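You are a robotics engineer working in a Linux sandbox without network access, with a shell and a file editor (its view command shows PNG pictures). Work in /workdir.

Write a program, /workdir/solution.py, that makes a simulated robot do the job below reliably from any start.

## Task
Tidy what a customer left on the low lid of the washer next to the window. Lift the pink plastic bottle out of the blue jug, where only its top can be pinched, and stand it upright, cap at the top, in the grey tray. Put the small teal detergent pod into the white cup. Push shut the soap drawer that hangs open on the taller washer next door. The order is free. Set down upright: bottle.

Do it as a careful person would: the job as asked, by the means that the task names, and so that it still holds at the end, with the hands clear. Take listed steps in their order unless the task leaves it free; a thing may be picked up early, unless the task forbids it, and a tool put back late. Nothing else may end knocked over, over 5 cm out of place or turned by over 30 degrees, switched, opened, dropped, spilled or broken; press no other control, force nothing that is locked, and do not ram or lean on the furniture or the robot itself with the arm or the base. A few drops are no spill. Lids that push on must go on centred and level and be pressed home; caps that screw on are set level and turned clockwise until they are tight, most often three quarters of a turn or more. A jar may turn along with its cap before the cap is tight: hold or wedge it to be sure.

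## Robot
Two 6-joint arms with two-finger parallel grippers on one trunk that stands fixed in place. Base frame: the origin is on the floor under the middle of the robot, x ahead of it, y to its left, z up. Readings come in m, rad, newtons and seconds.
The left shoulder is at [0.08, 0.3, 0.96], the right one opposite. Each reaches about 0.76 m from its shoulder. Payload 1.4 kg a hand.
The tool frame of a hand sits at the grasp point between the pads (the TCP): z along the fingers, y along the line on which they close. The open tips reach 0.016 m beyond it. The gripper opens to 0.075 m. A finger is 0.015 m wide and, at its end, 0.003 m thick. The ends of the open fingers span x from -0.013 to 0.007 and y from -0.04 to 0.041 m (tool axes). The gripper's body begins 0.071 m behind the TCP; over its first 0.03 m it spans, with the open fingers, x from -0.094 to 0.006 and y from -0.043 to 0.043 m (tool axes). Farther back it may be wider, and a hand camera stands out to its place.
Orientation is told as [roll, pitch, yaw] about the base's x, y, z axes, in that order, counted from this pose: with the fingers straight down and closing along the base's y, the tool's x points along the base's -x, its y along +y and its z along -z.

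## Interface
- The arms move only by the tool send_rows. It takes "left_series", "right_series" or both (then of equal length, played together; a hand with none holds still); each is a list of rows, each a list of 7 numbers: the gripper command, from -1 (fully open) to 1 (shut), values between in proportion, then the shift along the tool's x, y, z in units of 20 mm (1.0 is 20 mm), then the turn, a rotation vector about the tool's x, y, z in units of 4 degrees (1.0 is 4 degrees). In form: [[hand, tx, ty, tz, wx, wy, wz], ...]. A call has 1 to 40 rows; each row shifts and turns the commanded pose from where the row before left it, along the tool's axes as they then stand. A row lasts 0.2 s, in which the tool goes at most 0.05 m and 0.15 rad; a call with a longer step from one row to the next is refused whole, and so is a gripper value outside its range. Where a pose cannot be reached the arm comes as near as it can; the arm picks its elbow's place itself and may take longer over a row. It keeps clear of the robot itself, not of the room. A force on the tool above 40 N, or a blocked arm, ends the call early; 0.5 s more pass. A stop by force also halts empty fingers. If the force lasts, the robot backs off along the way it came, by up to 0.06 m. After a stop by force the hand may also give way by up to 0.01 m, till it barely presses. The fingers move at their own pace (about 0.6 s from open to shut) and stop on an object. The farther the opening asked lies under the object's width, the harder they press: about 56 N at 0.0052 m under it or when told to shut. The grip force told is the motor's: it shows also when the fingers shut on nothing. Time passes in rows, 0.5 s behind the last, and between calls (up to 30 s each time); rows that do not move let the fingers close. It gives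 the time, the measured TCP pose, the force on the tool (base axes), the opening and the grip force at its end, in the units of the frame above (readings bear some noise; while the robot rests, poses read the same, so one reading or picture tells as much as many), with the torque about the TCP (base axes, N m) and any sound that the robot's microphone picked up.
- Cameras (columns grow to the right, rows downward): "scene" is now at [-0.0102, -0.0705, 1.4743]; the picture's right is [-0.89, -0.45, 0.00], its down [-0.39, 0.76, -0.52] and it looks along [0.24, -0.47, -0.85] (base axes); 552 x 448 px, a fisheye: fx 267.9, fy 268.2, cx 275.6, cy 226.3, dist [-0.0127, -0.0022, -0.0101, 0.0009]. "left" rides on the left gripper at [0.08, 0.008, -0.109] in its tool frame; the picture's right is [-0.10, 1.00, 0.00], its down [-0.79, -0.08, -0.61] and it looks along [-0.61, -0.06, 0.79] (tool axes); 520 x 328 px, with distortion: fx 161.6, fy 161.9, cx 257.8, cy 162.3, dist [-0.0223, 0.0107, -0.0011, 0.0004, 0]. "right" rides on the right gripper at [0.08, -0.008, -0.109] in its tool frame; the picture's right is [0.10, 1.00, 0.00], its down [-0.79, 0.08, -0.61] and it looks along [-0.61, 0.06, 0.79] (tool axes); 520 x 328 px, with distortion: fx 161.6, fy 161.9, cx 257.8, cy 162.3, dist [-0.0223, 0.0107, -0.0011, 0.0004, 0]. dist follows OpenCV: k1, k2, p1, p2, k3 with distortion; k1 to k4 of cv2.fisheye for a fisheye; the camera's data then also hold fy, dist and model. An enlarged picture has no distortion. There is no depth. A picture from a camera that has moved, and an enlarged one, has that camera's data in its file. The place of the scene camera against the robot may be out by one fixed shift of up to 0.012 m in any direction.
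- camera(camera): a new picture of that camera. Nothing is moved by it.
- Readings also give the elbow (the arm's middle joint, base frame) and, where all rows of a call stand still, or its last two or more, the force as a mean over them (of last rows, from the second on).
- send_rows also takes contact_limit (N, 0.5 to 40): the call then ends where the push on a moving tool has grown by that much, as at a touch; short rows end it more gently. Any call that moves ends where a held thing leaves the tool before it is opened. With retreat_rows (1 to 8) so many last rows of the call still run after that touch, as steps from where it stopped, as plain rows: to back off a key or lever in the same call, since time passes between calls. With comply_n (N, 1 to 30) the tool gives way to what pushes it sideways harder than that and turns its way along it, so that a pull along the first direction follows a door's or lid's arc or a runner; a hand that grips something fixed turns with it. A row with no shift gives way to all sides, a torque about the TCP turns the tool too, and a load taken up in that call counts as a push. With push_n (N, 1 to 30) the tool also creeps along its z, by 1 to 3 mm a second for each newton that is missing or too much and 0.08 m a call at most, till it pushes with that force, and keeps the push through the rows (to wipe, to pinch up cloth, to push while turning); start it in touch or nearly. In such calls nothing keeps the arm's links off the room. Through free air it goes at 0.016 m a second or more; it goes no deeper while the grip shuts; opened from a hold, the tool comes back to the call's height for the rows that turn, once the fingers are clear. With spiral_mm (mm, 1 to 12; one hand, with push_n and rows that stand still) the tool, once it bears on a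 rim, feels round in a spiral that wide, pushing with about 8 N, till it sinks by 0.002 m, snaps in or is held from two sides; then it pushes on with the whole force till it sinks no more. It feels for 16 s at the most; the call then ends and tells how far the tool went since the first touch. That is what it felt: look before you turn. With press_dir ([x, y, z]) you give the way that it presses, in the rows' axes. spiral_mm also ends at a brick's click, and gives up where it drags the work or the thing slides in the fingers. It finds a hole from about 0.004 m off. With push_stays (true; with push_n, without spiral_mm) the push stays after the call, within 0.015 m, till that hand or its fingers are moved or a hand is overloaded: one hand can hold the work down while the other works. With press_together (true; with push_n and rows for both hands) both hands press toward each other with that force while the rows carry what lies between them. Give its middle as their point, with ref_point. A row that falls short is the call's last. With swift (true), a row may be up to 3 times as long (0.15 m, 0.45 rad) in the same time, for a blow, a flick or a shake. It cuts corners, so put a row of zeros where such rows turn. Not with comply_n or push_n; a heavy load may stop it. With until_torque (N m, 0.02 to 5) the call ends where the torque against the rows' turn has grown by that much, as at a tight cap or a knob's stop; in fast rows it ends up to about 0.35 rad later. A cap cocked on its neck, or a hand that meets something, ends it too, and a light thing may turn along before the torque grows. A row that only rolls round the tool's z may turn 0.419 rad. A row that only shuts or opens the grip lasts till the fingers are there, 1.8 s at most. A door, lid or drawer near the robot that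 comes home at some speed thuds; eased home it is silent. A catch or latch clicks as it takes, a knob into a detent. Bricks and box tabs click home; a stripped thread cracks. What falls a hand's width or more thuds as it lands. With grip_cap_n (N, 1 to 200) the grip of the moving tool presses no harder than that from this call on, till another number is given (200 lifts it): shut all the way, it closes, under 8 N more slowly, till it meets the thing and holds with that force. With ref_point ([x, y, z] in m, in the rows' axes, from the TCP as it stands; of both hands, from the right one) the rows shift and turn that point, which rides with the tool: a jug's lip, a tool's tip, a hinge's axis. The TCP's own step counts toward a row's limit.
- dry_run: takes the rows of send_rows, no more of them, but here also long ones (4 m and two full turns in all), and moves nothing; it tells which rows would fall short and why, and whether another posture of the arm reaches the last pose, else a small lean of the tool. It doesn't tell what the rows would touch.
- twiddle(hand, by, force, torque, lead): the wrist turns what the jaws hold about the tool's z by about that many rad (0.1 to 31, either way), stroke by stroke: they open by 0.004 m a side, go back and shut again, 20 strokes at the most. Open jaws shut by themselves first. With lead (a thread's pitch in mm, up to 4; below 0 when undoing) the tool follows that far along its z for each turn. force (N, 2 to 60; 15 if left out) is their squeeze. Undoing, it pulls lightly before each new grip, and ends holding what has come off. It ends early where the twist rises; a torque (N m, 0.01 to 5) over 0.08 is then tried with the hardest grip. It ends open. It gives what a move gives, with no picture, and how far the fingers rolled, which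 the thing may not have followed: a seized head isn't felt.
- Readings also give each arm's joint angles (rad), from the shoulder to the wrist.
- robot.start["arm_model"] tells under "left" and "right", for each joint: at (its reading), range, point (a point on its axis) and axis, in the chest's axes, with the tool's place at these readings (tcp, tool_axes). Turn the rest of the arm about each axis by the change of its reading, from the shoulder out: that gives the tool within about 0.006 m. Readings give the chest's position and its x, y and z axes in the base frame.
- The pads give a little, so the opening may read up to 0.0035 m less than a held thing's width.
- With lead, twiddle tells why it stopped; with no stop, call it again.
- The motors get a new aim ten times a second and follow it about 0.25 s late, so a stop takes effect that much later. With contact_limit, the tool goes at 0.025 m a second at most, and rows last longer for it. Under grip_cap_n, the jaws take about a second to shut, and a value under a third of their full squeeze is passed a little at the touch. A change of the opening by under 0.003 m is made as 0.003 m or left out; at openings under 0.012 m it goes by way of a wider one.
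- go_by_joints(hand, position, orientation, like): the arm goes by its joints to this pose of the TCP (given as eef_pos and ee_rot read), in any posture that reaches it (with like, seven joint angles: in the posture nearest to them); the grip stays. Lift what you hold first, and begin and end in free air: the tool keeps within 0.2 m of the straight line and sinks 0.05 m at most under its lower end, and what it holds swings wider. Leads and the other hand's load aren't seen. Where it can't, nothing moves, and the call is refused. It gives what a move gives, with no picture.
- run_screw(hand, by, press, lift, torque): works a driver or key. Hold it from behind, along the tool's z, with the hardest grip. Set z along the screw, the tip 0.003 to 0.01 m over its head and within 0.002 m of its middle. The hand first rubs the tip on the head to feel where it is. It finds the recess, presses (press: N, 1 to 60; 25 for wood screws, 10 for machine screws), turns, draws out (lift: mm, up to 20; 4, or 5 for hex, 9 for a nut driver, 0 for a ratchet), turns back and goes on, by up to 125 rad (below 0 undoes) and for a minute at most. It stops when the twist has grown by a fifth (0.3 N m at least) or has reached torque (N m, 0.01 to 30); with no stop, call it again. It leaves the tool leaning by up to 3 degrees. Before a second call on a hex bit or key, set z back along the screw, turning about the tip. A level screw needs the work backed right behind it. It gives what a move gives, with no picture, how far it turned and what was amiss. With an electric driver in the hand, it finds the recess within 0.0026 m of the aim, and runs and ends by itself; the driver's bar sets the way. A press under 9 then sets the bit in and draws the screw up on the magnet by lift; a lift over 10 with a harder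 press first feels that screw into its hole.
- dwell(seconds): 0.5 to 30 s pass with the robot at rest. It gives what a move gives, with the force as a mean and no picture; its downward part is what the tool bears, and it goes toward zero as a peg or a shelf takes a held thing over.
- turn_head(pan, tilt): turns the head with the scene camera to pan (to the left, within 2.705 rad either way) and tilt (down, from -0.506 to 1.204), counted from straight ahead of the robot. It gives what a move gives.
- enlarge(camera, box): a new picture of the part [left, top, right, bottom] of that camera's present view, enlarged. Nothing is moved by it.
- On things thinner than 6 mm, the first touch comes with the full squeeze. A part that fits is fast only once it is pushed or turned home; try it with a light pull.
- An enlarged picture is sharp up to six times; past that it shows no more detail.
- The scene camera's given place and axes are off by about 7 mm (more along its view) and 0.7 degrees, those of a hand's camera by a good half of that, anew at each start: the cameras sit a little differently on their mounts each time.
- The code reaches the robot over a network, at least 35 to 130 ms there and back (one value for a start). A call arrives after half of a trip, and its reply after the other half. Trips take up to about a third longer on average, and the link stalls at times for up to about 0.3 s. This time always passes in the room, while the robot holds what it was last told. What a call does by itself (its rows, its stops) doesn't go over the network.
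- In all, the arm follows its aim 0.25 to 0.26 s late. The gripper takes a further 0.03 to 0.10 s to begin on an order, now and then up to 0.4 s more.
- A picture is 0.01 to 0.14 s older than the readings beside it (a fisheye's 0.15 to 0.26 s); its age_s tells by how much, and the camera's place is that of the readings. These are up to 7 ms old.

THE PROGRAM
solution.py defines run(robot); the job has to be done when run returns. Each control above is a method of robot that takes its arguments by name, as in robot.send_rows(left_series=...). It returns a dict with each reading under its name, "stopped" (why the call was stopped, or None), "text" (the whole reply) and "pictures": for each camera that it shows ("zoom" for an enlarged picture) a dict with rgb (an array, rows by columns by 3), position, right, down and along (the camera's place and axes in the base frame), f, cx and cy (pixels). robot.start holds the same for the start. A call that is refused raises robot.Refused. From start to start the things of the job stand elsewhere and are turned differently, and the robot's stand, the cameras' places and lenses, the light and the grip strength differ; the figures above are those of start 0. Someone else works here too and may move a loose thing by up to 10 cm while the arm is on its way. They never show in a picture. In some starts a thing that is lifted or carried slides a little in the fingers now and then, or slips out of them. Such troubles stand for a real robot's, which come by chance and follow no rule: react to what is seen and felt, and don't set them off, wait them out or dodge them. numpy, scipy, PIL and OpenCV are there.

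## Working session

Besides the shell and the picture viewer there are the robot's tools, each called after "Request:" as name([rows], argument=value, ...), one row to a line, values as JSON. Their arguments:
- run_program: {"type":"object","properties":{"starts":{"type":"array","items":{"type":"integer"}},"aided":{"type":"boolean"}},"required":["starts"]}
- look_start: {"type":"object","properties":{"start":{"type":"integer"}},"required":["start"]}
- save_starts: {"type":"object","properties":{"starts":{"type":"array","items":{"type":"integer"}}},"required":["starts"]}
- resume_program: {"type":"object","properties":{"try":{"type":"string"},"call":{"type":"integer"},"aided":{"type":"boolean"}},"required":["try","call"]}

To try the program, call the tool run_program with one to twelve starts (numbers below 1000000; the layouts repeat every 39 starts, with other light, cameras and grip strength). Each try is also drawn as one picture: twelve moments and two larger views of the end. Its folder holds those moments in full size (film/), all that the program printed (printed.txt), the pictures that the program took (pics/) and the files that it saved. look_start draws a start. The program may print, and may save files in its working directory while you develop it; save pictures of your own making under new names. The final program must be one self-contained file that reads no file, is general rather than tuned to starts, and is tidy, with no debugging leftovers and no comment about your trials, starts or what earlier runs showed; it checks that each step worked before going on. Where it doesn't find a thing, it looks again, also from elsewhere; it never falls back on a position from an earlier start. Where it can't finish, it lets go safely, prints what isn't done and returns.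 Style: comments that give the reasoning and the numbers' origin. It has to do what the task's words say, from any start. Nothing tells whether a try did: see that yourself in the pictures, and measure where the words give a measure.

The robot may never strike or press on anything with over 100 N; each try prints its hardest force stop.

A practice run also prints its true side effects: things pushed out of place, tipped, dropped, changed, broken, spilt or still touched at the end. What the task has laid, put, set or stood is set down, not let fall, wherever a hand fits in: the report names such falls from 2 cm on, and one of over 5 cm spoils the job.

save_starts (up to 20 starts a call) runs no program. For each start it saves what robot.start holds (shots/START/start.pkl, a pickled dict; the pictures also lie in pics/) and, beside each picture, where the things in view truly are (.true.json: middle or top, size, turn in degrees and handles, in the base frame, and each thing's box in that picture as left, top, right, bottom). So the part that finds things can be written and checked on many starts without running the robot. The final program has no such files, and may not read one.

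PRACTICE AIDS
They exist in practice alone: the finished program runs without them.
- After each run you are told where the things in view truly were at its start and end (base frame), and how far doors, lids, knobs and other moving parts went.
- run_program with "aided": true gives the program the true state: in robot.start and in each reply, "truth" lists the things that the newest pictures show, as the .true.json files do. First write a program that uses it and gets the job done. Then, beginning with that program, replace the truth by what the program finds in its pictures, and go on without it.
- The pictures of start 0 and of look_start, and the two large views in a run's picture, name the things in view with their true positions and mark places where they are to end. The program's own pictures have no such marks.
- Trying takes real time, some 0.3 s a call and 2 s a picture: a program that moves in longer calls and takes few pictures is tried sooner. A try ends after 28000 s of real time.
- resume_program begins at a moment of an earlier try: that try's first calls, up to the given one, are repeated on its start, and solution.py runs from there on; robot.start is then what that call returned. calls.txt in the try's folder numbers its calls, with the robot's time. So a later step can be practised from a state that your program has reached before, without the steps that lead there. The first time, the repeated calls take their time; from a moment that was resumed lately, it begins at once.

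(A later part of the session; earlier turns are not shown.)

```bash
cd /workdir/dev; cat src/c_vision.py
```

```text
# ---------------------------------------------------------------------------------------------
# Pictures, and fitting edges to them

GONE = 0.3  # chance edges match up to this share of an outline where nothing stands
# The likeness that a thing must have to count as found: over that of anything else on the lid.
FOUND = {"jug": 0.58, "tray": 0.62, "bottle": 0.4, "cup": 0.42, "pod": 0.3}


def sharp_edges(image):
    """Eight maps from 0 to 1, of the sharp edges that face in each of eight directions."""
    logs = np.log(image + 25)  # in logarithms the light's strength drops out
    logs = 2 * logs - logs.mean(-1, keepdims=True)  # hue counts double: shading has none
    down, right = np.gradient(cv2.GaussianBlur(logs, None, 0.9), axis=(0, 1))
    across = np.dstack([np.linalg.norm(x * right + y * down, axis=-1)
                        for x, y, _ in heading(np.arange(8) * np.pi / 8).tolist()])
    # Grain slopes along the edge as much as across it, and a shadow's slope is a broad one.
    sharp = across - 1.5 * np.roll(across, 4, -1) - 0.7 * cv2.GaussianBlur(across, None, 3)
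    return np.tanh(np.maximum(sharp, 0) / 0.015)


def edge_lookup(maps, pixels, normal):
    column, row = np.moveaxis(np.clip(np.round(pixels), 0, np.array(maps.shape[1::-1]) - 1), -1, 0)
    return maps[row.astype(int), column.astype(int), np.round(bearing(normal) * 8 / np.pi).astype(int) % 8]


class View(Body):
    """A picture from a camera that rides on a body: the head, or a hand's tool frame."""

    def __init__(self, picture, place, axes):
        """The carrier's place and axes are given in the frame of the picture's own data."""
        super().__init__("view", place, axes)
        camera = np.column_stack([picture[key] for key in ("right", "down", "along")])
        self.mount_place = (np.array(picture["position"]) - self.place) @ self.axes
        self.mount_axes = self.axes.T @ Rotation.from_matrix(camera).as_matrix()
        self.focal = np.array([picture["f"], picture.get("fy", picture["f"])])
        self.centre = np.array([picture["cx"], picture["cy"]])
        self.fisheye = picture.get("model") == "fisheye"
        self.distortion = picture.get("dist")
        self.image = picture["rgb"].astype(np.float32)
        self.robot_depth = np.full(self.image.shape[:2], 9, np.float32)
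        self.edge_maps = sharp_edges(self.image)

    @property
    def eye(self):
        return self.point(self.mount_place)

    def local(self, points):
        return (points - self.eye) @ (self.axes @ self.mount_axes)

    def project(self, points):
        local, d = self.local(points), self.distortion
        flat, depth = local[..., :2], local[..., 2:]
        if self.fisheye:
            radius = np.linalg.norm(flat, axis=-1, keepdims=True) + 1e-9
            angle = np.arctan2(radius, depth)
            a2 = np.minimum(angle, 1.3) ** 2  # the polynomials only hold inside the picture
            flat = flat / radius * angle * (1 + a2 * (d[0] + a2 * (d[1] + a2 * (d[2] + a2 * d[3]))))
        else:
            flat = flat / np.maximum(depth, 1e-3)
            if d is not None:
                r2, skew = np.minimum(dot(flat, flat), 5)[..., None], np.array([d[3], d[2]])
                radial = 1 + r2 * (d[0] + r2 * (d[1] + r2 * d[4]))
                flat = flat * (radial + 2 * (flat @ skew)[..., None]) + r2 * skew
        return self.centre + self.focal * flat

    def normals(self, edges):
        """The edge points' pixels, and the picture's direction outward across each edge."""
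        place = edges[..., :3]
        pixels = self.project(place)
        normal = unit(self.project(place + 1e-4 * edges[..., 3:6]) - pixels)[..., ::-1] * [1, -1]
        outward = self.project(place + 1e-4 * edges[..., 6:9]) - pixels
        return pixels, normal * np.sign(dot(normal, outward))[..., None]

    def depth_map(self, clouds):
        """How far the robot's parts, or these convex clouds, are at each pixel (with 2 to spare)."""
        depth = self.robot_depth.copy()
        for cloud in clouds:
            ahead = cloud[unit(self.local(cloud))[:, 2] > 0.15]
            if len(ahead) > 2:
                hull = cv2.convexHull(np.round(self.project(ahead)).astype(np.int32))
                layer = np.zeros(depth.shape, np.uint8)
                cv2.fillConvexPoly(layer, hull, 1)
                cv2.polylines(layer, [hull], True, 1, 4)
                distance = np.linalg.norm(cloud - self.eye, axis=1).min()
                depth[(layer > 0) & (depth > distance)] = distance
        return depth

    def depth_before(self, body, bodies):
        return self.depth_map([cloud for other in bodies if other.name != body.name
                               for cloud in other.screens(self.eye)])

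    def sees(self, points, depth):
        pixels = self.project(points)
        inside = np.all((pixels > 3) & (pixels < np.array(depth.shape[::-1]) - 4), -1)
        return inside & (sample(depth, pixels)[..., 0] > np.linalg.norm(points - self.eye, axis=-1))


def sample(image, pixels):
    flat = np.clip(pixels, -1e4, 1e4).reshape(-1, 2).astype(np.float32)
    padded = np.pad(flat, ((0, 1000 - len(flat) % 1000), (0, 0))).reshape(-1, 1000, 2)
    values = cv2.remap(image, padded, None, cv2.INTER_LINEAR, borderMode=cv2.BORDER_REPLICATE)
    channels = values.size // (len(padded) * 1000)
    return values.reshape(-1, channels)[:len(flat)].reshape(pixels.shape[:-1] + (channels,))


def edge_strength(inner, outer, contrast):
    """The relative colour step, as far as it goes the expected way; the light drops out."""
    step = (outer - inner) / ((outer + inner).mean(-1, keepdims=True) / 2 + 25)
    step = 2 * step - step.mean(-1, keepdims=True)  # hue counts double: shading has none
    size = np.linalg.norm(step, axis=-1)
    along = dot(step, unit(contrast))
    return np.where(contrast.any(-1), along * np.abs(along) / (size + 1e-6), size)


def edge_score(view, edges, gap, image):
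    """From 0 to 1 for each edge point: is there such an edge within gap pixels of it?"""
    pixels, normal = view.normals(edges)
    inner, outer = sample(image, pixels - gap * normal), sample(image, pixels + gap * normal)
    return np.tanh(np.maximum(edge_strength(inner, outer, edges[..., 9:]), 0) / 0.25)


def match(view, edges, reach):
    """Seeks each edge along its normal. Gives the pixels to it, its weight, and pixels per m."""
    pixels, normal = view.normals(edges)
    offsets = steps(reach + 1.5, 0.5)
    line = pixels[:, None] + offsets[:, None] * normal[:, None]
    along = normal[:, None, ::-1] * [1, -1]
    colours = sum(sample(view.image, line + k * along) for k in (-1, 0, 1)) / 3
    strength = edge_strength(colours[:, :-4], colours[:, 4:], edges[:, None, 9:])
    before, here, after, offsets = strength[:, :-2], strength[:, 1:-1], strength[:, 2:], offsets[3:-3]
    peak = (here >= before) & (here >= after)
    merit = np.where(peak, np.tanh(here / 0.4), -1) * (1 - 0.4 * (offsets / reach) ** 2)
    best = np.arange(len(edges)), merit.argmax(1)
    curve = np.minimum(before[best] - 2 * here[best] + after[best], -1e-6)
    found = offsets[best[1]] + np.clip(0.25 * (before[best] - after[best]) / curve, -0.5, 0.5)
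    slope = np.stack([dot(view.project(edges[:, :3] + 1e-5 * axis) - pixels, normal) / 1e-5
                      for axis in np.eye(3)], 1)
    return found, ramp(here[best], 0.02, 0.12) * peak[best], slope


def blur_of(slope):
    """How far a true edge may lie from the model's: 0.7 pixels of noise and 0.7 mm of shape."""
    return 0.7 * np.hypot(1, 0.001 * np.linalg.norm(slope, axis=1))


def visible_edges(view, body, bodies):
    edges = body.edges(view.eye)
    seen = view.sees(edges[:, :3], view.depth_before(body, bodies))
    if body.name in ("washers", "drawer"):  # these face the front, and don't show edge-on
        seen &= unit(edges[:, :3] - view.eye)[:, 0] > 0.25
    sights = np.linspace(view.eye, edges[:, :3], 10, endpoint=False)
    for name in ("lid", "tall washer"):  # their boxes are 15 mm too large
        seen &= box_distance(sights, *FURNITURE[name]).min(0) > -0.02
    return edges[seen], len(edges)


def agreement(view, body, bodies):
    """The share of a body's edges that is in view, and the share of those that is found."""
    edges, total = visible_edges(view, body, bodies)
    if not len(edges):
        return 0.0, 0.0
    pixels, normal = view.normals(edges)
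    slack = np.hypot(1, 0.001 * view.focal[0] / np.linalg.norm(edges[:, :3] - view.eye, axis=1))
    near = pixels + steps(1, 0.5)[:, None, None] * slack[:, None] * normal
    return len(edges) / total, edge_lookup(view.edge_maps, near, normal).max(0).mean()


def fit(views, bodies, spreads, reaches, hiding=None, moved=0):
    """Shifts and turns views and bodies till the bodies' edges lie on those in the pictures.

    spreads tells for each one that may move how far off it may be, in 3 shifts and 3 turns;
    moved is how much of that a first guess has used up.
    """
    slots = {key: slice(6 * i, 6 * i + 6) for i, key in enumerate(spreads)}
    stiffness = np.maximum(np.concatenate(list(spreads.values())), 1e-6) ** -2
    moved = moved + np.zeros(len(stiffness))
    for reach in reaches:
        rows = []
        for view, body in itertools.product(views, bodies):
            edges, _ = visible_edges(view, body, bodies if hiding is None else hiding)
            found, weight, slope = match(view, edges, reach)
            jacobian = np.zeros((len(edges), len(moved)))
            for key, sign in ((body, 1), (view, -1)):
                if key in slots:
                    lever = np.cross(edges[:, :3] - key.hinge, slope)
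                    jacobian[:, slots[key]] = sign * np.hstack([slope, lever])
            rows.append((jacobian, found, weight, blur_of(slope)))
        jacobian, found, weight, blur = (np.concatenate(column) for column in zip(*rows))
        step = np.zeros(len(moved))
        for width in np.geomspace(reach, reach / 4, 6):
            # Stray edges are weighted down. Neighbours err alike, so four count as one.
            miss = (jacobian @ step - found) / np.maximum(width, 1.5 * blur)
            weighted = jacobian.T * weight / (1 + miss ** 2) ** 2 / (4 * blur ** 2)
            step = np.linalg.solve(weighted @ jacobian + np.diag(stiffness),
                                   weighted @ found - stiffness * moved)
        moved += step
        for key, slot in slots.items():
            key.nudge(step[slot])


def best_few(scores, places, apart, count):
    """Indices of the best scores whose places lie apart from each other."""
    scores, chosen = scores.copy(), []
    while len(chosen) < count and np.isfinite(scores.max()):
        chosen.append(scores.argmax())
        scores[np.linalg.norm(places - places[chosen[-1]], axis=1) < apart] = -np.inf
    return chosen


def align(view, bodies, shift, swing):
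    """Corrects a view that may be off by about shift (m) and swing (rad); tells if that worked.

    The washers come first among the bodies. To the camera such an error looks much like a turn, so turns are tried on a grid first. With
    things close by that may not do, and then it is tried from places round about as well.
    """
    edges = np.vstack([visible_edges(view, body, bodies)[0] for body in bodies])[::2]
    if len(edges) < 15:
        return False
    span = 2.5 * np.hypot(swing, shift / np.median(np.linalg.norm(edges[:, :3] - view.eye, axis=1)))
    step = max(2.5 / view.focal[0], span / 12)
    turns = grid(steps(span, step), steps(span, step), steps(2 * swing, 0.04))
    turns = turns @ (view.axes @ view.mount_axes).T
    gap = step * view.focal[0]
    blurred = cv2.GaussianBlur(view.image, None, gap / 2)
    turned = np.repeat(edges[None], len(turns), 0)
    best_share, best = 0, view
    for offset in 2 * shift * np.vstack([np.zeros(3), np.eye(3), -np.eye(3)]):
        turned[..., :3] = view.eye + (edges[:, :3] - view.eye - offset) @ turn(turns)
        for index in best_few(edge_score(view, turned, gap, blurred).mean(1), turns, 2.5 * step, 2):
            trial = copy.copy(view)
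            guess = np.r_[offset + np.cross(turns[index], view.place - view.eye), turns[index]]
            trial.nudge(guess)
            fit([trial], bodies, {trial: np.repeat([shift, swing], 3)}, (8, 6, 4, 3), moved=guess)
            shown, found = np.array([agreement(trial, body, bodies) for body in bodies]).T
            counts = shown * [len(body.edges(view.eye)) for body in bodies]
            # A loose thing that doesn't show at all may have been moved, so it counts for less.
            counts[1:] *= np.where(found[1:] < GONE, 0.25, 1)
            share = counts @ found / max(counts.sum(), 30)
            if share > best_share:
                best_share, best = share, trial
        if best_share > 0.8:
            break
    align.last = best_share
    if best_share > 0.6:
        view.place, view.axes = best.place, best.axes
    return best_share > 0.6


def colour_cues(image, grey):
    """For each thing a map from 0 to 1 of its colour, told from the washers' grey paint."""
    ratio = np.log((cv2.GaussianBlur(image, None, 1) + 8) / (grey + 8)).astype(np.float32)
    red, blue, light = ratio[..., 0] - ratio[..., 1], ratio[..., 2] - ratio[..., 1], ratio.mean(-1)
    return {
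        "jug": ramp(blue, 0.15, 0.35) * ramp(-red, 0.0, 0.15),
        "pod": ramp(-red, 0.2, 0.5) * ramp(-blue, -0.3, -0.12),
        "cup": 0.2 + 0.8 * ramp(red - blue, 0.02, 0.12) * ramp(light, -0.4, -0.1),  # half clear
        "tray": ramp(-light, 0.1, 0.6) * ramp(-np.hypot(red, blue), -0.4, -0.25),
        "bottle": ramp(red, 0.03, 0.12) * ramp(red + blue, 0.02, 0.1) * ramp(light, -0.6, -0.3),
        "yellow": ramp(-blue, 0.15, 0.4) * ramp(red, -0.1, 0.05),
    }


def head_view(picture, base):
    """The head's picture in the washer's frame; its errors turn it about the lens."""
    view = View(picture, picture["position"], np.eye(3))
    view.place, view.axes = base.point(view.place), base.axes
    return view


def base_under(view, picture):
    """The base frame that goes with a corrected head view: the robot stands level on the floor."""
    axes = turn(bearing(view.axes[:, 0]) * Z)
    return Body("base", (view.place - axes @ picture["position"]) * [1, 1, 0], axes)


def locate_robot(picture):
    """The base frame as a body in the washer's frame; None if the picture shows no panels."""
    view = head_view(picture, Body("base"))
    cues = colour_cues(view.image, np.median(view.image[view.image.mean(-1) > 60], 0))
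    # Each panel is teal inside and not around it, and each label is yellow.
    inside = np.array([on_panel(y, z) for y, z in grid(np.linspace(-0.03, 0.29, 7), [0.955, 1.025])])
    around = np.array([on_panel(y, z) for y, z in np.vstack([
        grid(np.linspace(-0.03, 0.29, 4), [0.92, 1.08]), grid([-0.075, 0.33], [0.96, 0.99, 1.02])])])
    label = grid([-0.008], np.linspace(-0.13, 0.13, 7), [0.84])
    patches = [(np.vstack([inside, inside + TALL_PANEL]), cues["pod"], 1.0),
               (np.vstack([around, around + TALL_PANEL]), cues["pod"], -1.0),
               (np.vstack([label, label + WASHER_PITCH * Y]), cues["yellow"], 0.3)]
    # A robot that reaches the lid stands within the first grid; the second is a finer one.
    best = np.array([-0.6, 0.15, 0.0])
    for halves, sizes in (((0.24, 0.4, 1.3), (0.03, 0.03, 0.04)),
                          ((0.04, 0.06, 0.08), (0.008, 0.008, 0.01))):
        stands = best + grid(*map(steps, halves, sizes))
        places, axes = stands * [1, 1, 0], turn(stands[:, 2:] * Z)
        scores = sum(weight * sample(cue, view.project((points - places[:, None]) @ axes)).mean((1, 2))
                     for points, cue, weight in patches)
        best = stands[scores.argmax()]
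    view = head_view(picture, Body("base", best * [1, 1, 0], turn(best[2] * Z)))
    fit([view], [WASHERS], {view: [0.03, 0.03, 0.012, 0.012, 0.012, 0.05]}, (5, 4, 3, 3, 2))
    if scores.max() < 0.35 or agreement(view, WASHERS, [])[1] < 0.3:
        return None
    return base_under(view, picture)


def resting_spread(name, shift):
    """How a thing that stands on the lid, or the drawer on its runners, may be off."""
    if name == "drawer":
        return [shift, 0, 0, 0, 0, 0]
    return [shift, shift, 0, 0, 0, 20 * shift if name in ("pod", "tray") else 0]


def search_drawer(view):
    """The drawer at the opening where its front's outline shows best; None if it isn't seen."""
    drawers = [Body("drawer", DRAWER_SHUT - opening * X) for opening in np.arange(0, 0.18, 0.002)]
    edges = np.array([drawer.edges(view.eye) for drawer in drawers])
    seen = view.sees(edges[..., :3], view.robot_depth)
    drawer = drawers[(edge_lookup(view.edge_maps, *view.normals(edges)) * seen).mean(1).argmax()]
    fit([view], [drawer], {drawer: resting_spread("drawer", 0.003)}, (3, 3))
    shown, found = agreement(view, drawer, [])
    return drawer if shown > 0.5 and found > 0.4 else None


def lid_cues(view, bodies):
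    """The colour cues of a picture, by the lid's paint in it; None if too little lid shows."""
    spots = grid(np.linspace(0.02, 0.25, 8), np.linspace(-0.31, 0.31, 20), [LID])
    paint = spots[view.sees(spots, view.depth_before(WASHERS, bodies))]
    if len(paint) < 10:
        return None
    colours = sample(view.image, view.project(paint))
    return colour_cues(view.image, np.median(colours[colours.mean(1) >= np.median(colours.mean(1))], 0))


def likeness(outline_share, colour_share):
    return outline_share * np.sqrt(colour_share + 0.1)


def colour_within(cue, pixels):
    """The cue on a ring well inside an outline."""
    return sample(cue, 0.6 * pixels + 0.4 * pixels.mean(-2, keepdims=True))[..., 0]


def likeness_of(view, body, bodies):
    """How well the part of a thing that is in view shows; NaN if the picture can't tell."""
    cues, points = lid_cues(view, bodies), body.edges(view.eye)[:, :3]
    seen = view.sees(points, view.depth_before(body, bodies))
    if cues is None or not seen.any():
        return np.nan
    return likeness(agreement(view, body, bodies)[1],
                    colour_within(cues[body.name], view.project(points))[seen].mean())


def floor_under(place, bodies):
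    """The height at which things stand here."""
    inside = any(body.name in ("tray", "jug") and thing_distance(place + 0.01 * Z, body) < 0
                 for body in bodies)
    return LID + FLOOR_THICKNESS * inside


def search(view, name, bodies):
    """Seeks a thing all over the lid, by its colour and its outline; None if it isn't seen."""
    others = [body for body in bodies if body.name != name]
    cues, depth = lid_cues(view, others), view.depth_before(Body(name), others)
    if cues is None:
        return None
    size = 0.005
    shifts = grid(steps(0.04, size), steps(0.04, size), [0])
    yaws = {"tray": np.arange(0, np.pi, 0.08), "pod": np.arange(0, np.pi / 2, 0.4)}.get(name, [0.0])
    poses, scores, maps = [], [], {}
    # The outline hardly changes within 4 cm, so one is made for each cell of the lid.
    for x, y, yaw in grid(np.arange(0.035, 0.25, 0.08), np.arange(-0.28, 0.3, 0.08), yaws):
        body = Body(name, [x, y, LID], turn(yaw * Z))
        # It stands clear of the tower and of the tall washer.
        back_left = np.vstack(body.clouds())[:, :2].max(0)
        free = shifts[np.all(back_left + shifts[:, :2] < [0.29, 0.355], 1)]
        # At under 27 degrees the panel's clutter lies behind it: that only does to find it close by.
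        free = free[np.any([unit(view.eye - body.place - free)[:, 2] > 0.45]
                           + [np.linalg.norm(body.place + free - last.place, axis=1) < 0.05
                              for last in bodies if last.name == name], 0)]
        if not len(free):
            continue
        slack = min(round(0.7 * size * view.focal[0] / np.linalg.norm(body.place - view.eye)), 5)
        if slack not in maps:
            maps[slack] = cv2.dilate(view.edge_maps, np.ones((2 * slack + 1,) * 2))
        edges = body.edges(view.eye)[::2]
        points = edges[:, :3] + free[:, None]
        pixels, seen = view.project(points), view.sees(points, depth)
        merits = np.stack([edge_lookup(maps[slack], pixels, view.normals(edges)[1]),
                           colour_within(cues[name], pixels)])
        scores.append((merits * seen).sum(2) / np.maximum(seen.sum(1), 0.6 * len(edges)))
        poses.append(free + [x, y, yaw])
    if not poses:
        return None
    poses, scores = np.vstack(poses), np.hstack(scores)
    trials = []
    for index in best_few(likeness(*scores), poses * [1, 1, 0.1], 0.02, 6):
        x, y, yaw = poses[index]
        body = Body(name, [x, y, floor_under(np.array([x, y, LID]), others)], turn(yaw * Z))
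        fit([view], [body], {body: resting_spread(name, 0.005)}, (4, 3, 2), others)
        shown, found = agreement(view, body, others)
        trials.append((likeness(found * min(shown / 0.6, 1), scores[1, index]), body))
    score, body = max(trials, key=lambda trial: trial[0])
    search.last = score, body
    return body if score > FOUND[name] else None


def through_mouth(view, vessel, colour, bodies):
    """The share of a vessel's mouth through which a thing's colour shows; NaN if it is hidden."""
    heights, radii = PROFILES[vessel.name]
    mouth = vessel.point(round_solid(*grid(radii[-1] * np.array([0.2, 0.4, 0.55, 0.7]), heights[-1:])))
    cues, seen = lid_cues(view, bodies), view.sees(mouth, view.depth_before(vessel, bodies))
    if cues is None or seen.mean() < 0.5:
        return np.nan
    return sample(cues[colour], view.project(mouth[seen])).mean()


def search_bottle(view, bodies):
    """The bottle in the jug, whose blue inside it then hides, or else on its own."""
    others = [body for body in bodies if body.name != "bottle"]
    for jug in others:
        if jug.name == "jug" and through_mouth(view, jug, "jug", others) < 0.5:
            bottle = Body("bottle", jug.point(FLOOR_THICKNESS * Z))
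            fit([view], [bottle], {bottle: resting_spread("bottle", 0.002)}, (4, 3), others)
            if agreement(view, bottle, others)[1] > GONE:
                return bottle
    return search(view, "bottle", others)
```

```bash
cd /workdir/dev; cat src/d_arm.py
```

```text
# ---------------------------------------------------------------------------------------------
# The arms. Link lengths and limits are those of robot.start["arm_model"]. A posture is
# (bearing, lean of the upper arm, bend of the elbow, lean of the wrist, swing, roll), with the
# leans counted outward from straight up.

SHOULDER_OFFSET, UPPER_ARM, FOREARM, WRIST = 0.02, 0.264, 0.2522, 0.074
HAND_LENGTH, HAND_OFFSET, FOREARM_KINK = 0.1663, 0.044, 0.240
LEAST_BEND = 0.2  # with a straighter elbow the arm follows its rows badly; it costs 2.6 mm of reach
FULL_OPEN = 0.075
PLATFORM = ([-0.06, -0.41, 0.8], [0.175, 0.41, 0.9])  # what the arms stand on, in the base frame
ENOUGH_ROOM = 0.025  # some five times what a hand is off after a look

# How far the six joints (rad) and the shoulder (m) may truly lie from what is read: before the
# first look, and anew from one look to the next. The wrist's lean adds up three joints.
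LEANS_ADD = np.eye(9) + np.outer(np.eye(9)[3], np.eye(9)[1] + np.eye(9)[2])
FIRST_DOUBT, NEW_DOUBT = (LEANS_ADD @ np.diag(np.square(spread)) @ LEANS_ADD.T for spread in (
    [0.02, 0.02, 0.02, 0.05, 0.03, 0.03, 0.006, 0.006, 0.005],
    [0.003, 0.003, 0.003, 0.006, 0.006, 0.006, 0.002, 0.002, 0.002]))

Path = collections.namedtuple("Path", "worth room places axes")
NO_PATH = Path(-np.inf, -np.inf, None, None)

# The right-hand finger at zero opening, measured in the hand's camera: its inner face's upper
# edge, and the outer edge of its underside.
FINGER_TOP = np.array([[0.002, 0, 0.0161], [-0.008, 0, 0.0126], [-0.020, 0, -0.0031],
                       [-0.032, 0, -0.0226], [-0.046, 0, -0.0427]])
FINGER_BOTTOM = np.array([[0.007, 0.0015, 0.015], [0.007, 0.0037, 0.004], [0.007, 0.0058, -0.010],
                          [0.007, 0.0117, -0.025], [0.007, 0.0202, -0.045]])
FINGER_BASE = np.array([[0.007, 0.026, -0.055], [0.007, 0.026, -0.068], [-0.04, 0.022, -0.06],
                        [-0.1, 0.01, -0.06], [-0.074, 0.007, -0.045]])
FINGER = np.vstack([FINGER_TOP, FINGER_BOTTOM, FINGER_BASE])
# The rest of the hand as balls (x, y, z, radius) in the tool frame.
RAIL = grid([-0.002, -0.044, -0.086], [-0.038, 0, 0.038], [-0.077], [0.01])
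MOTOR = grid([-HAND_OFFSET], [0], [-0.11, -0.14, -0.17], [0.033])
CAMERA = np.array([[0.01, 0, -0.118, 0.01], [0.035, 0, -0.118, 0.01], [0.06, 0, -0.118, 0.01],
                   [0.085, 0, -0.118, 0.018]])
HAND_BALLS = np.vstack([RAIL, MOTOR, CAMERA])
JOINT_RADII = np.array([0.06, 0.06, 0.055, 0.05, 0.035])

# Round things as (heights, radii), for keeping clear of them.
PROFILES = {"jug": ([0, JUG_HEIGHT], [0.038, JUG_RADIUS]),
            "cup": ([0, CUP_HEIGHT], [0.025, CUP_RADIUS]),
            "pod": ([0, POD_HEIGHT], [0.028, 0.028]),
            "bottle": ([0, 0.135, NECK, CAP_TOP], [BOTTLE_RADIUS, BOTTLE_RADIUS, 0.018, 0.018])}
BOXES = {"tray": ([*-TRAY_HALF, 0], [*TRAY_HALF, TRAY_HEIGHT]),
         "drawer": ([-0.019, -0.062, 0], [0.2, 0.062, 0.095])}


def signed_distance(*beyond):
    """From how far a point lies beyond a solid's faces in each direction."""
    outside = np.sqrt(sum(np.maximum(each, 0) ** 2 for each in beyond))
    return outside + np.minimum(np.maximum.reduce(beyond), 0)


def box_distance(points, low, high):
    return signed_distance(*(np.maximum(low[i] - points[..., i], points[..., i] - high[i])
                             for i in range(3)))


def thing_distance(points, body):
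    local = (points - body.place) @ body.axes
    if body.name in BOXES:
        return box_distance(local, *BOXES[body.name])
    heights, radii = PROFILES[body.name]
    height = local[..., 2]
    return signed_distance(np.hypot(local[..., 0], local[..., 1]) - np.interp(height, heights, radii),
                           np.maximum(-height, height - heights[-1]))


def hand_axes(way, pitch):
    """Tool axes with a level closing line; the fingers point that way, pitch up from straight down."""
    way, pitch = np.broadcast_arrays(way, pitch)
    out, sin, cos = heading(way), np.sin(pitch)[..., None], np.cos(pitch)[..., None]
    return np.stack([-cos * out - sin * Z, np.cross(Z, out), sin * out - cos * Z], -1)


def fingers(points, width):
    """Both fingers, from points on one."""
    right = points + width / 2 * Y
    return right, right * [1, -1, 1]


def around_ball(centre, radius):
    directions = grid(*[[-1, 0, 1]] * 3)
    return centre + radius * unit(directions[directions.any(1)])


class Arm:
    """One arm, with what is known of its errors. Poses and postures are true ones, not readings."""

    def __init__(self, robot, side, base, things):
        self.robot, self.side, self.base, self.things = robot, side, base, things
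        self.sign = 1 if side == "left" else -1
        self.offsets, self.shift = np.zeros(6), np.zeros(3)  # of the joints and of the shoulder
        self.doubt = FIRST_DOUBT
        self.lens_shift = np.zeros(3)  # of the camera from its nominal place
        self.measured = False  # whether a look has told these yet
        self.width = FULL_OPEN  # the opening asked for
        self.load = None  # the held thing, in the tool frame
        self.way_out = None  # the pose to go back to, while the hand is in among the things
        self.read(robot.start)
        self.aim = self.posture  # what the motors were last told

    # Kinematics

    @property
    def pivot(self):
        return self.base.point([0.06, 0.3 * self.sign, 0.96]) + self.shift

    @property
    def least_bend(self):
        return LEAST_BEND + max(self.offsets[2], -0.1)

    def way_to(self, place):
        return bearing(place - self.pivot)

    def drawn_in(self, way):
        """The pose in which the arm, turned that way, lies folded low."""
        return self.pivot + 0.28 * heading(way) + 0.05 * Z, hand_axes(way, 1.1)

    def chain(self, posture):
        """The tool's place and axes; and the shoulder, elbow, two wrist joints and swing motor."""
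        way, upper, bend, wrist, swing, roll = np.moveaxis(posture[..., None], -2, 0)
        out = heading(way[..., 0]) @ self.base.axes.T

        def leaning(angle):
            return np.sin(angle) * out + np.cos(angle) * Z

        joints = np.cumsum([self.pivot + SHOULDER_OFFSET * out, UPPER_ARM * leaning(upper),
                            FOREARM * leaning(upper + bend), WRIST * leaning(wrist)], 0)
        z = np.cos(swing) * leaning(wrist) + np.sin(swing) * np.cross(Z, out)
        unrolled = leaning(wrist + np.pi / 2)
        x = np.cos(roll) * unrolled + np.sin(roll) * np.cross(z, unrolled)
        place = joints[3] + HAND_LENGTH * z + HAND_OFFSET * x
        return (place, np.stack([x, np.cross(z, x), z], -1),
                np.stack([*joints, joints[3] - 0.045 * unrolled], -2))

    def pose(self, posture=None):
        return self.chain(self.posture if posture is None else posture)[:2]

    def solve(self, place, axes, least_bend=None):
        """The posture for a pose, and whether the arm can take it."""
        axes = self.base.axes.T @ axes
        x, z = axes[..., 0], axes[..., 2]
        straightest = np.cos(self.least_bend if least_bend is None else least_bend)
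        joint = (place - self.pivot) @ self.base.axes - HAND_OFFSET * x - HAND_LENGTH * z
        way = bearing(joint)
        out = heading(way)
        swing = np.arcsin(np.clip(dot(z, np.cross(Z, out)), -1, 1))
        wrist = np.arctan2(dot(z, out), z[..., 2]) % (2 * np.pi)
        far = dot(joint, out) - SHOULDER_OFFSET - WRIST * np.sin(wrist)
        high = joint[..., 2] - WRIST * np.cos(wrist)
        cosine = (far ** 2 + high ** 2 - UPPER_ARM ** 2 - FOREARM ** 2) / (2 * UPPER_ARM * FOREARM)
        bend = np.arccos(np.clip(cosine, -1, straightest))
        upper = np.arctan2(far, high) - np.arctan2(FOREARM * np.sin(bend),
                                                   UPPER_ARM + FOREARM * np.cos(bend))
        unrolled = np.cos(wrist)[..., None] * out - np.sin(wrist)[..., None] * Z
        roll = np.arctan2(dot(x, np.cross(z, unrolled)), dot(x, unrolled))
        posture = np.stack(np.broadcast_arrays(way, upper, bend, wrist, swing, roll), -1)
        # Each motor stays some 0.1 rad short of its end.
        way, upper, bend, wrist, swing, roll = np.moveaxis(posture - self.offsets, -1, 0)
        return posture, ((cosine <= straightest) & (bend < 2.72) & (np.abs(upper - 0.26) < 1.7)
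                         & (np.abs(wrist - upper - bend - FOREARM_KINK) < 1.45) & (np.abs(way) < 2.45)
                         & (np.abs(swing) < 1.4) & (np.abs(roll) < 1.95))

    def read(self, reply):
        angles = Rotation.from_euler("xyz", reply[self.side + "_ee_rot"]).as_matrix()
        self.read_pose = np.array(reply[self.side + "_eef_pos"]), angles @ np.diag([-1, 1, -1])
        motors = self.solve(self.base.point(self.read_pose[0]) + self.shift,
                            self.base.axes @ self.read_pose[1], 0)[0]
        self.posture = motors + self.offsets
        self.gap = reply[self.side + "_grip_width"]
        self.squeeze = reply[self.side + "_finger_force"]
        self.force = self.base.axes @ reply[self.side + "_force"]
        self.heard = reply.get("heard", "")

    def correct(self, place, axes):
        """Lays the error that a look has found to the joints and the shoulder (a Kalman filter)."""
        def miss(step):
            here, here_axes = self.pose(self.posture + step[:6])
            return np.r_[place - here - step[6:], turn_vector(axes @ here_axes.T)]

        slope = np.column_stack([miss(-1e-5 * each) - miss(1e-5 * each) for each in np.eye(9)]) / 2e-5
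        doubt = self.doubt + NEW_DOUBT
        noise = np.diag(np.repeat([0.0005, 0.002], 3) ** 2)
        gain = doubt @ slope.T @ np.linalg.inv(slope @ doubt @ slope.T + noise)
        step = gain @ miss(np.zeros(9))
        self.doubt = doubt - gain @ slope @ doubt
        self.shift = self.shift + step[6:]
        self.offsets, self.posture, self.aim = (
            each + step[:6] for each in (self.offsets, self.posture, self.aim))

    def held(self):
        place, axes = self.pose()
        return Body(self.load.name, place + axes @ self.load.place, axes @ self.load.axes)

    def holds(self):
        """Empty fingers press with next to nothing, or have shut further than any of the things."""
        return self.gap > 0.02 and self.squeeze > 0.8

    def carries(self, name):
        return self.load is not None and self.load.name == name

    def note_held(self, body):
        place, axes = self.pose()
        self.load = Body(body.name, (body.place - place) @ axes, axes.T @ body.axes)

    def supposing(self, **changes):
        """The arm as it would be if these things stood elsewhere, or (None) were gone."""
        arm = copy.copy(self)
        arm.things = {name: body for name, body in {**self.things, **changes}.items() if body}
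        return arm

    # Shape

    def hand_clouds(self):
        """The hand's convex parts in the tool frame."""
        parts = [np.vstack([around_ball(ball[:3], ball[3]) for ball in balls])
                 for balls in (RAIL, MOTOR)]
        return [*fingers(FINGER, self.gap), *parts]

    def clouds(self, posture=None):
        """What the arm hides from the head, with 12 mm to spare for what isn't known of its pose."""
        place, axes, joints = self.chain(self.posture if posture is None else posture)
        stalk = np.vstack([around_ball(ball[:3], ball[3]) for ball in CAMERA])
        hand = [place + around_ball(part[:, None], 0.012).reshape(-1, 3) @ axes.T
                for part in self.hand_clouds() + [stalk]]
        balls = list(map(around_ball, joints, JOINT_RADII + 0.012))
        return hand + list(map(np.vstack, zip(balls, balls[1:])))

    def clearance(self, posture, touching=(), width=None, empty=False):
        """How far the arm and its load stay from everything.

        What is named as touching may be met by the fingers and the load, not by the rest.
        """
        place, axes, joints = self.chain(posture)
        ends = list(fingers(FINGER, width or max(self.width, self.gap)))
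        if self.load and not empty:
            ends.append(np.vstack(self.load.clouds())[::6])
        ends = np.vstack(ends)
        tool = np.vstack([ends, HAND_BALLS[:, :3]]) @ np.swapaxes(axes, -1, -2)
        points = np.concatenate([place[..., None, :] + tool, joints[..., 1:, :]], -2)
        radii = np.r_[np.zeros(len(ends)), HAND_BALLS[:, 3], JOINT_RADII[1:]]
        gaps = {name: box_distance(points, *box) for name, box in FURNITURE.items()}
        gaps.update({name: thing_distance(points, body) for name, body in self.things.items()})
        gaps["platform"] = box_distance((points - self.shift - self.base.place) @ self.base.axes,
                                        *PLATFORM)
        return np.min([(gap - radii)[..., len(ends) * (name in touching):].min(-1)
                       for name, gap in gaps.items()], 0)

    def is_near(self, place, axes):
        """Whether the hand is within 4 cm and 0.25 rad of a pose."""
        here, here_axes = self.pose()
        return ((np.linalg.norm(place - here, axis=-1) < 0.04)
                & ((axes * here_axes).sum((-1, -2)) > 1 + 2 * np.cos(0.25)))

    def best_path(self, places, axes, penalty, margin=ENOUGH_ROOM, **contact):
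        """Of many paths (option, pose along it), the one with most room, less its penalty.

        Room is the least of the clearance, a margin given, and what reach is left to spare.
        """
        places, axes = np.broadcast_arrays(places[..., None], axes)
        places = places[..., 0]
        # A path that begins where the hand is gets 5 mm of favour, or it would waver between two.
        penalty = penalty - 0.005 * self.is_near(places[:, 0], axes[:, 0])
        postures, possible = self.solve(places, axes)
        bend = postures[..., 2].min(-1)
        spare = (UPPER_ARM + FOREARM) * (np.cos(self.least_bend / 2) - np.cos(bend / 2))
        limit = np.minimum(np.minimum(margin, ENOUGH_ROOM), 0.003 + 2.5 * spare)
        hope = np.where(possible.all(-1), limit - penalty, -np.inf)
        best = NO_PATH
        # Clearance takes long to work out, so the most hopeful options come first.
        for batch in np.array_split(np.argsort(-hope), len(hope) // 60 + 1):
            if hope[batch[0]] <= best.worth:
                break
            room = self.clearance(postures[batch], **contact).min(-1)
            worth = np.where(room > 0.003, np.minimum(hope[batch], room - penalty[batch]), -np.inf)
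            if worth.max() > best.worth:
                k = worth.argmax()
                best = Path(worth[k], room[k], places[batch[k]], axes[batch[k]])
        return best

    # Motion

    def send(self, rows, **options):
        for first in range(0, len(rows), 40):
            reply = self.robot.send_rows(**{self.side + "_series": rows[first:first + 40]}, **options)
            self.read(reply)
            if reply["stopped"]:
                self.aim = self.posture  # a stop drops the command where the arm has got to
                return reply["stopped"]
        return None

    def row(self, shift=(0, 0, 0), rotation=(0, 0, 0)):
        return [1 - 2 * self.width / FULL_OPEN, *(np.array(shift) / 0.02).tolist(),
                *(np.degrees(rotation) / 4).tolist()]

    def command(self, legs, speed, **options):
        """Leads the motors' aim along legs (arrays of postures), easing in and out of each.

        The speed is in m/s; a turn of 1 rad counts as 0.25 m. Gives why it was stopped, if it was.
        """
        aims = [self.aim]
        for leg in legs:
            leg = np.vstack([aims[-1], leg])
            fine = np.linspace(leg[:-1], leg[1:], 9, axis=1).reshape(-1, 6)
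            places, axes, _ = self.chain(fine)
            turns = np.linalg.norm(turn_vector(np.swapaxes(axes[:-1], 1, 2) @ axes[1:]), axis=1)
            lengths = np.maximum(np.linalg.norm(np.diff(places, axis=0), axis=1), 0.25 * turns)
            gone = np.r_[0, np.cumsum(lengths + 1e-9)]
            time = np.linspace(0, 1, int(1.5 * gone[-1] / (0.2 * speed)) + 2)[1:]
            share = time * time * (3 - 2 * time)  # its top speed is 1.5 times the mean
            aims += list(np.column_stack([np.interp(share * gone[-1], gone, q) for q in fine.T]))
        places, axes, _ = self.chain(np.array(aims) - self.offsets)
        back = np.swapaxes(axes[:-1], 1, 2)
        rows = map(self.row, rotated(back, np.diff(places, axis=0)), turn_vector(back @ axes[1:]))
        self.aim = aims[-1]
        return self.send(list(rows), **options)

    def follow(self, legs, speed):
        stopped = self.command(legs, speed)
        # The soft pod's giving way in the grip is taken for its loss, once.
        if stopped and "left the tool" in stopped and self.holds():
            stopped = self.command(legs, speed)
        if self.load and not self.holds():
            name, self.load = self.load.name, None
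            raise Trouble(f"the {name} slipped out of the fingers")
        if stopped:
            raise Trouble(f"the {self.side} arm was stopped: {stopped}")

    def leading(self, postures):
        """Aims for these postures with the lead that the soft joints need at present."""
        most = 0.25 if self.load else 0.08  # the full bottle weighs the hand down by some 4 cm
        aims = postures + np.clip(self.aim - self.posture, -most, most)
        aims[..., 2] = np.maximum(aims[..., 2], self.least_bend)
        return aims

    def reach(self, place, axes):
        """The posture for a pose that has to be met; 4 mm of shortfall are let pass."""
        posture, possible = self.solve(place, axes)
        short = np.linalg.norm(self.pose(posture)[0] - place, axis=-1)
        if not np.all(possible | ((short > 1e-6) & (short < 0.004))):
            raise Trouble(f"the {self.side} arm doesn't reach")
        return posture

    def settle(self, posture, within):
        """Friction and weight leave the arm off its aim, so the aim is led on by what is missing."""
        goal_place, goal_axes = self.pose(posture)
        for _ in range(6):
            place, axes = self.pose()
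            if (np.linalg.norm(place - goal_place) < within
                    and 0.08 * np.linalg.norm(turn_vector(axes.T @ goal_axes)) < within):
                return
            self.follow([self.leading(posture)], 0.1)

    def glide(self, place, axes, speed=0.06, within=0.0015):
        """Goes in a straight line to a pose."""
        here, here_axes = self.pose()
        share = np.linspace(0, 1, 6)[1:, None]
        rotation = turn(share * turn_vector(here_axes.T @ axes))
        path = self.solve(here + share * (place - here), here_axes @ rotation)[0]
        goal = self.reach(place, axes)
        self.follow([self.leading(path)], speed)
        self.settle(goal, within)

    def detours(self, posture):
        """A posture, and others near it that are drawn back and raised."""
        place, axes = self.pose(posture)
        out = heading(self.way_to(place))
        back, up, tilt = grid([0, 0.04, 0.1, 0.2], [0, 0.04, 0.09, 0.16], [0, 1.6]).T[:, 2:, None]
        # Tilting with the rise, as if about the shoulder, keeps a far hand in reach.
        others, possible = self.solve(place - back * out + up * Z,
                                      turn(up * tilt * np.cross(out, Z)) @ axes)
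        return np.vstack([posture, np.unique(others[possible], axis=0)])

    def leg_costs(self, starts, ends):
        """A leg costs its length in joint space, and much more where it comes near anything."""
        starts, ends = np.broadcast_arrays(starts, ends)
        room = self.clearance(np.linspace(starts, ends, 14, axis=-2))
        length = np.linalg.norm((ends - starts) * [0.6, 0.3, 0.2, 0.5, 0.3, 0.2], axis=-1)
        return length * (1 + 30 * (ramp(-room, -0.04, 0.04) ** 2).mean(-1) * 4), room.min(-1)

    def travel(self, place, axes, speed=0.15):
        """Goes to a pose around whatever is in the way."""
        goal = self.reach(place, axes)
        first, last = self.detours(self.posture), self.detours(goal)
        parts = [self.leg_costs(self.posture, first[:, None]), self.leg_costs(first[:, None], last),
                 self.leg_costs(last, goal)]
        # No route may come nearer to anything than 8 mm, or than its two ends have to.
        least = min(0.008, self.clearance(np.array([self.posture, goal])).min() - 0.002)
        cost = sum(np.where(room < least, np.inf, cost) for cost, room in parts)
        if not np.isfinite(cost.min()):
            raise Trouble(f"the {self.side} arm has no free way")
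        i, j = np.unravel_index(cost.argmin(), cost.shape)
        legs = np.array([first[i], last[j], goal])[[i > 0, True, j > 0]]
        self.follow(self.leading(legs) if self.load else legs, speed)
        self.settle(goal, 0.004)

    def grip(self, width, force=200):
        self.width = width
        self.send([self.row()], grip_cap_n=force)
```

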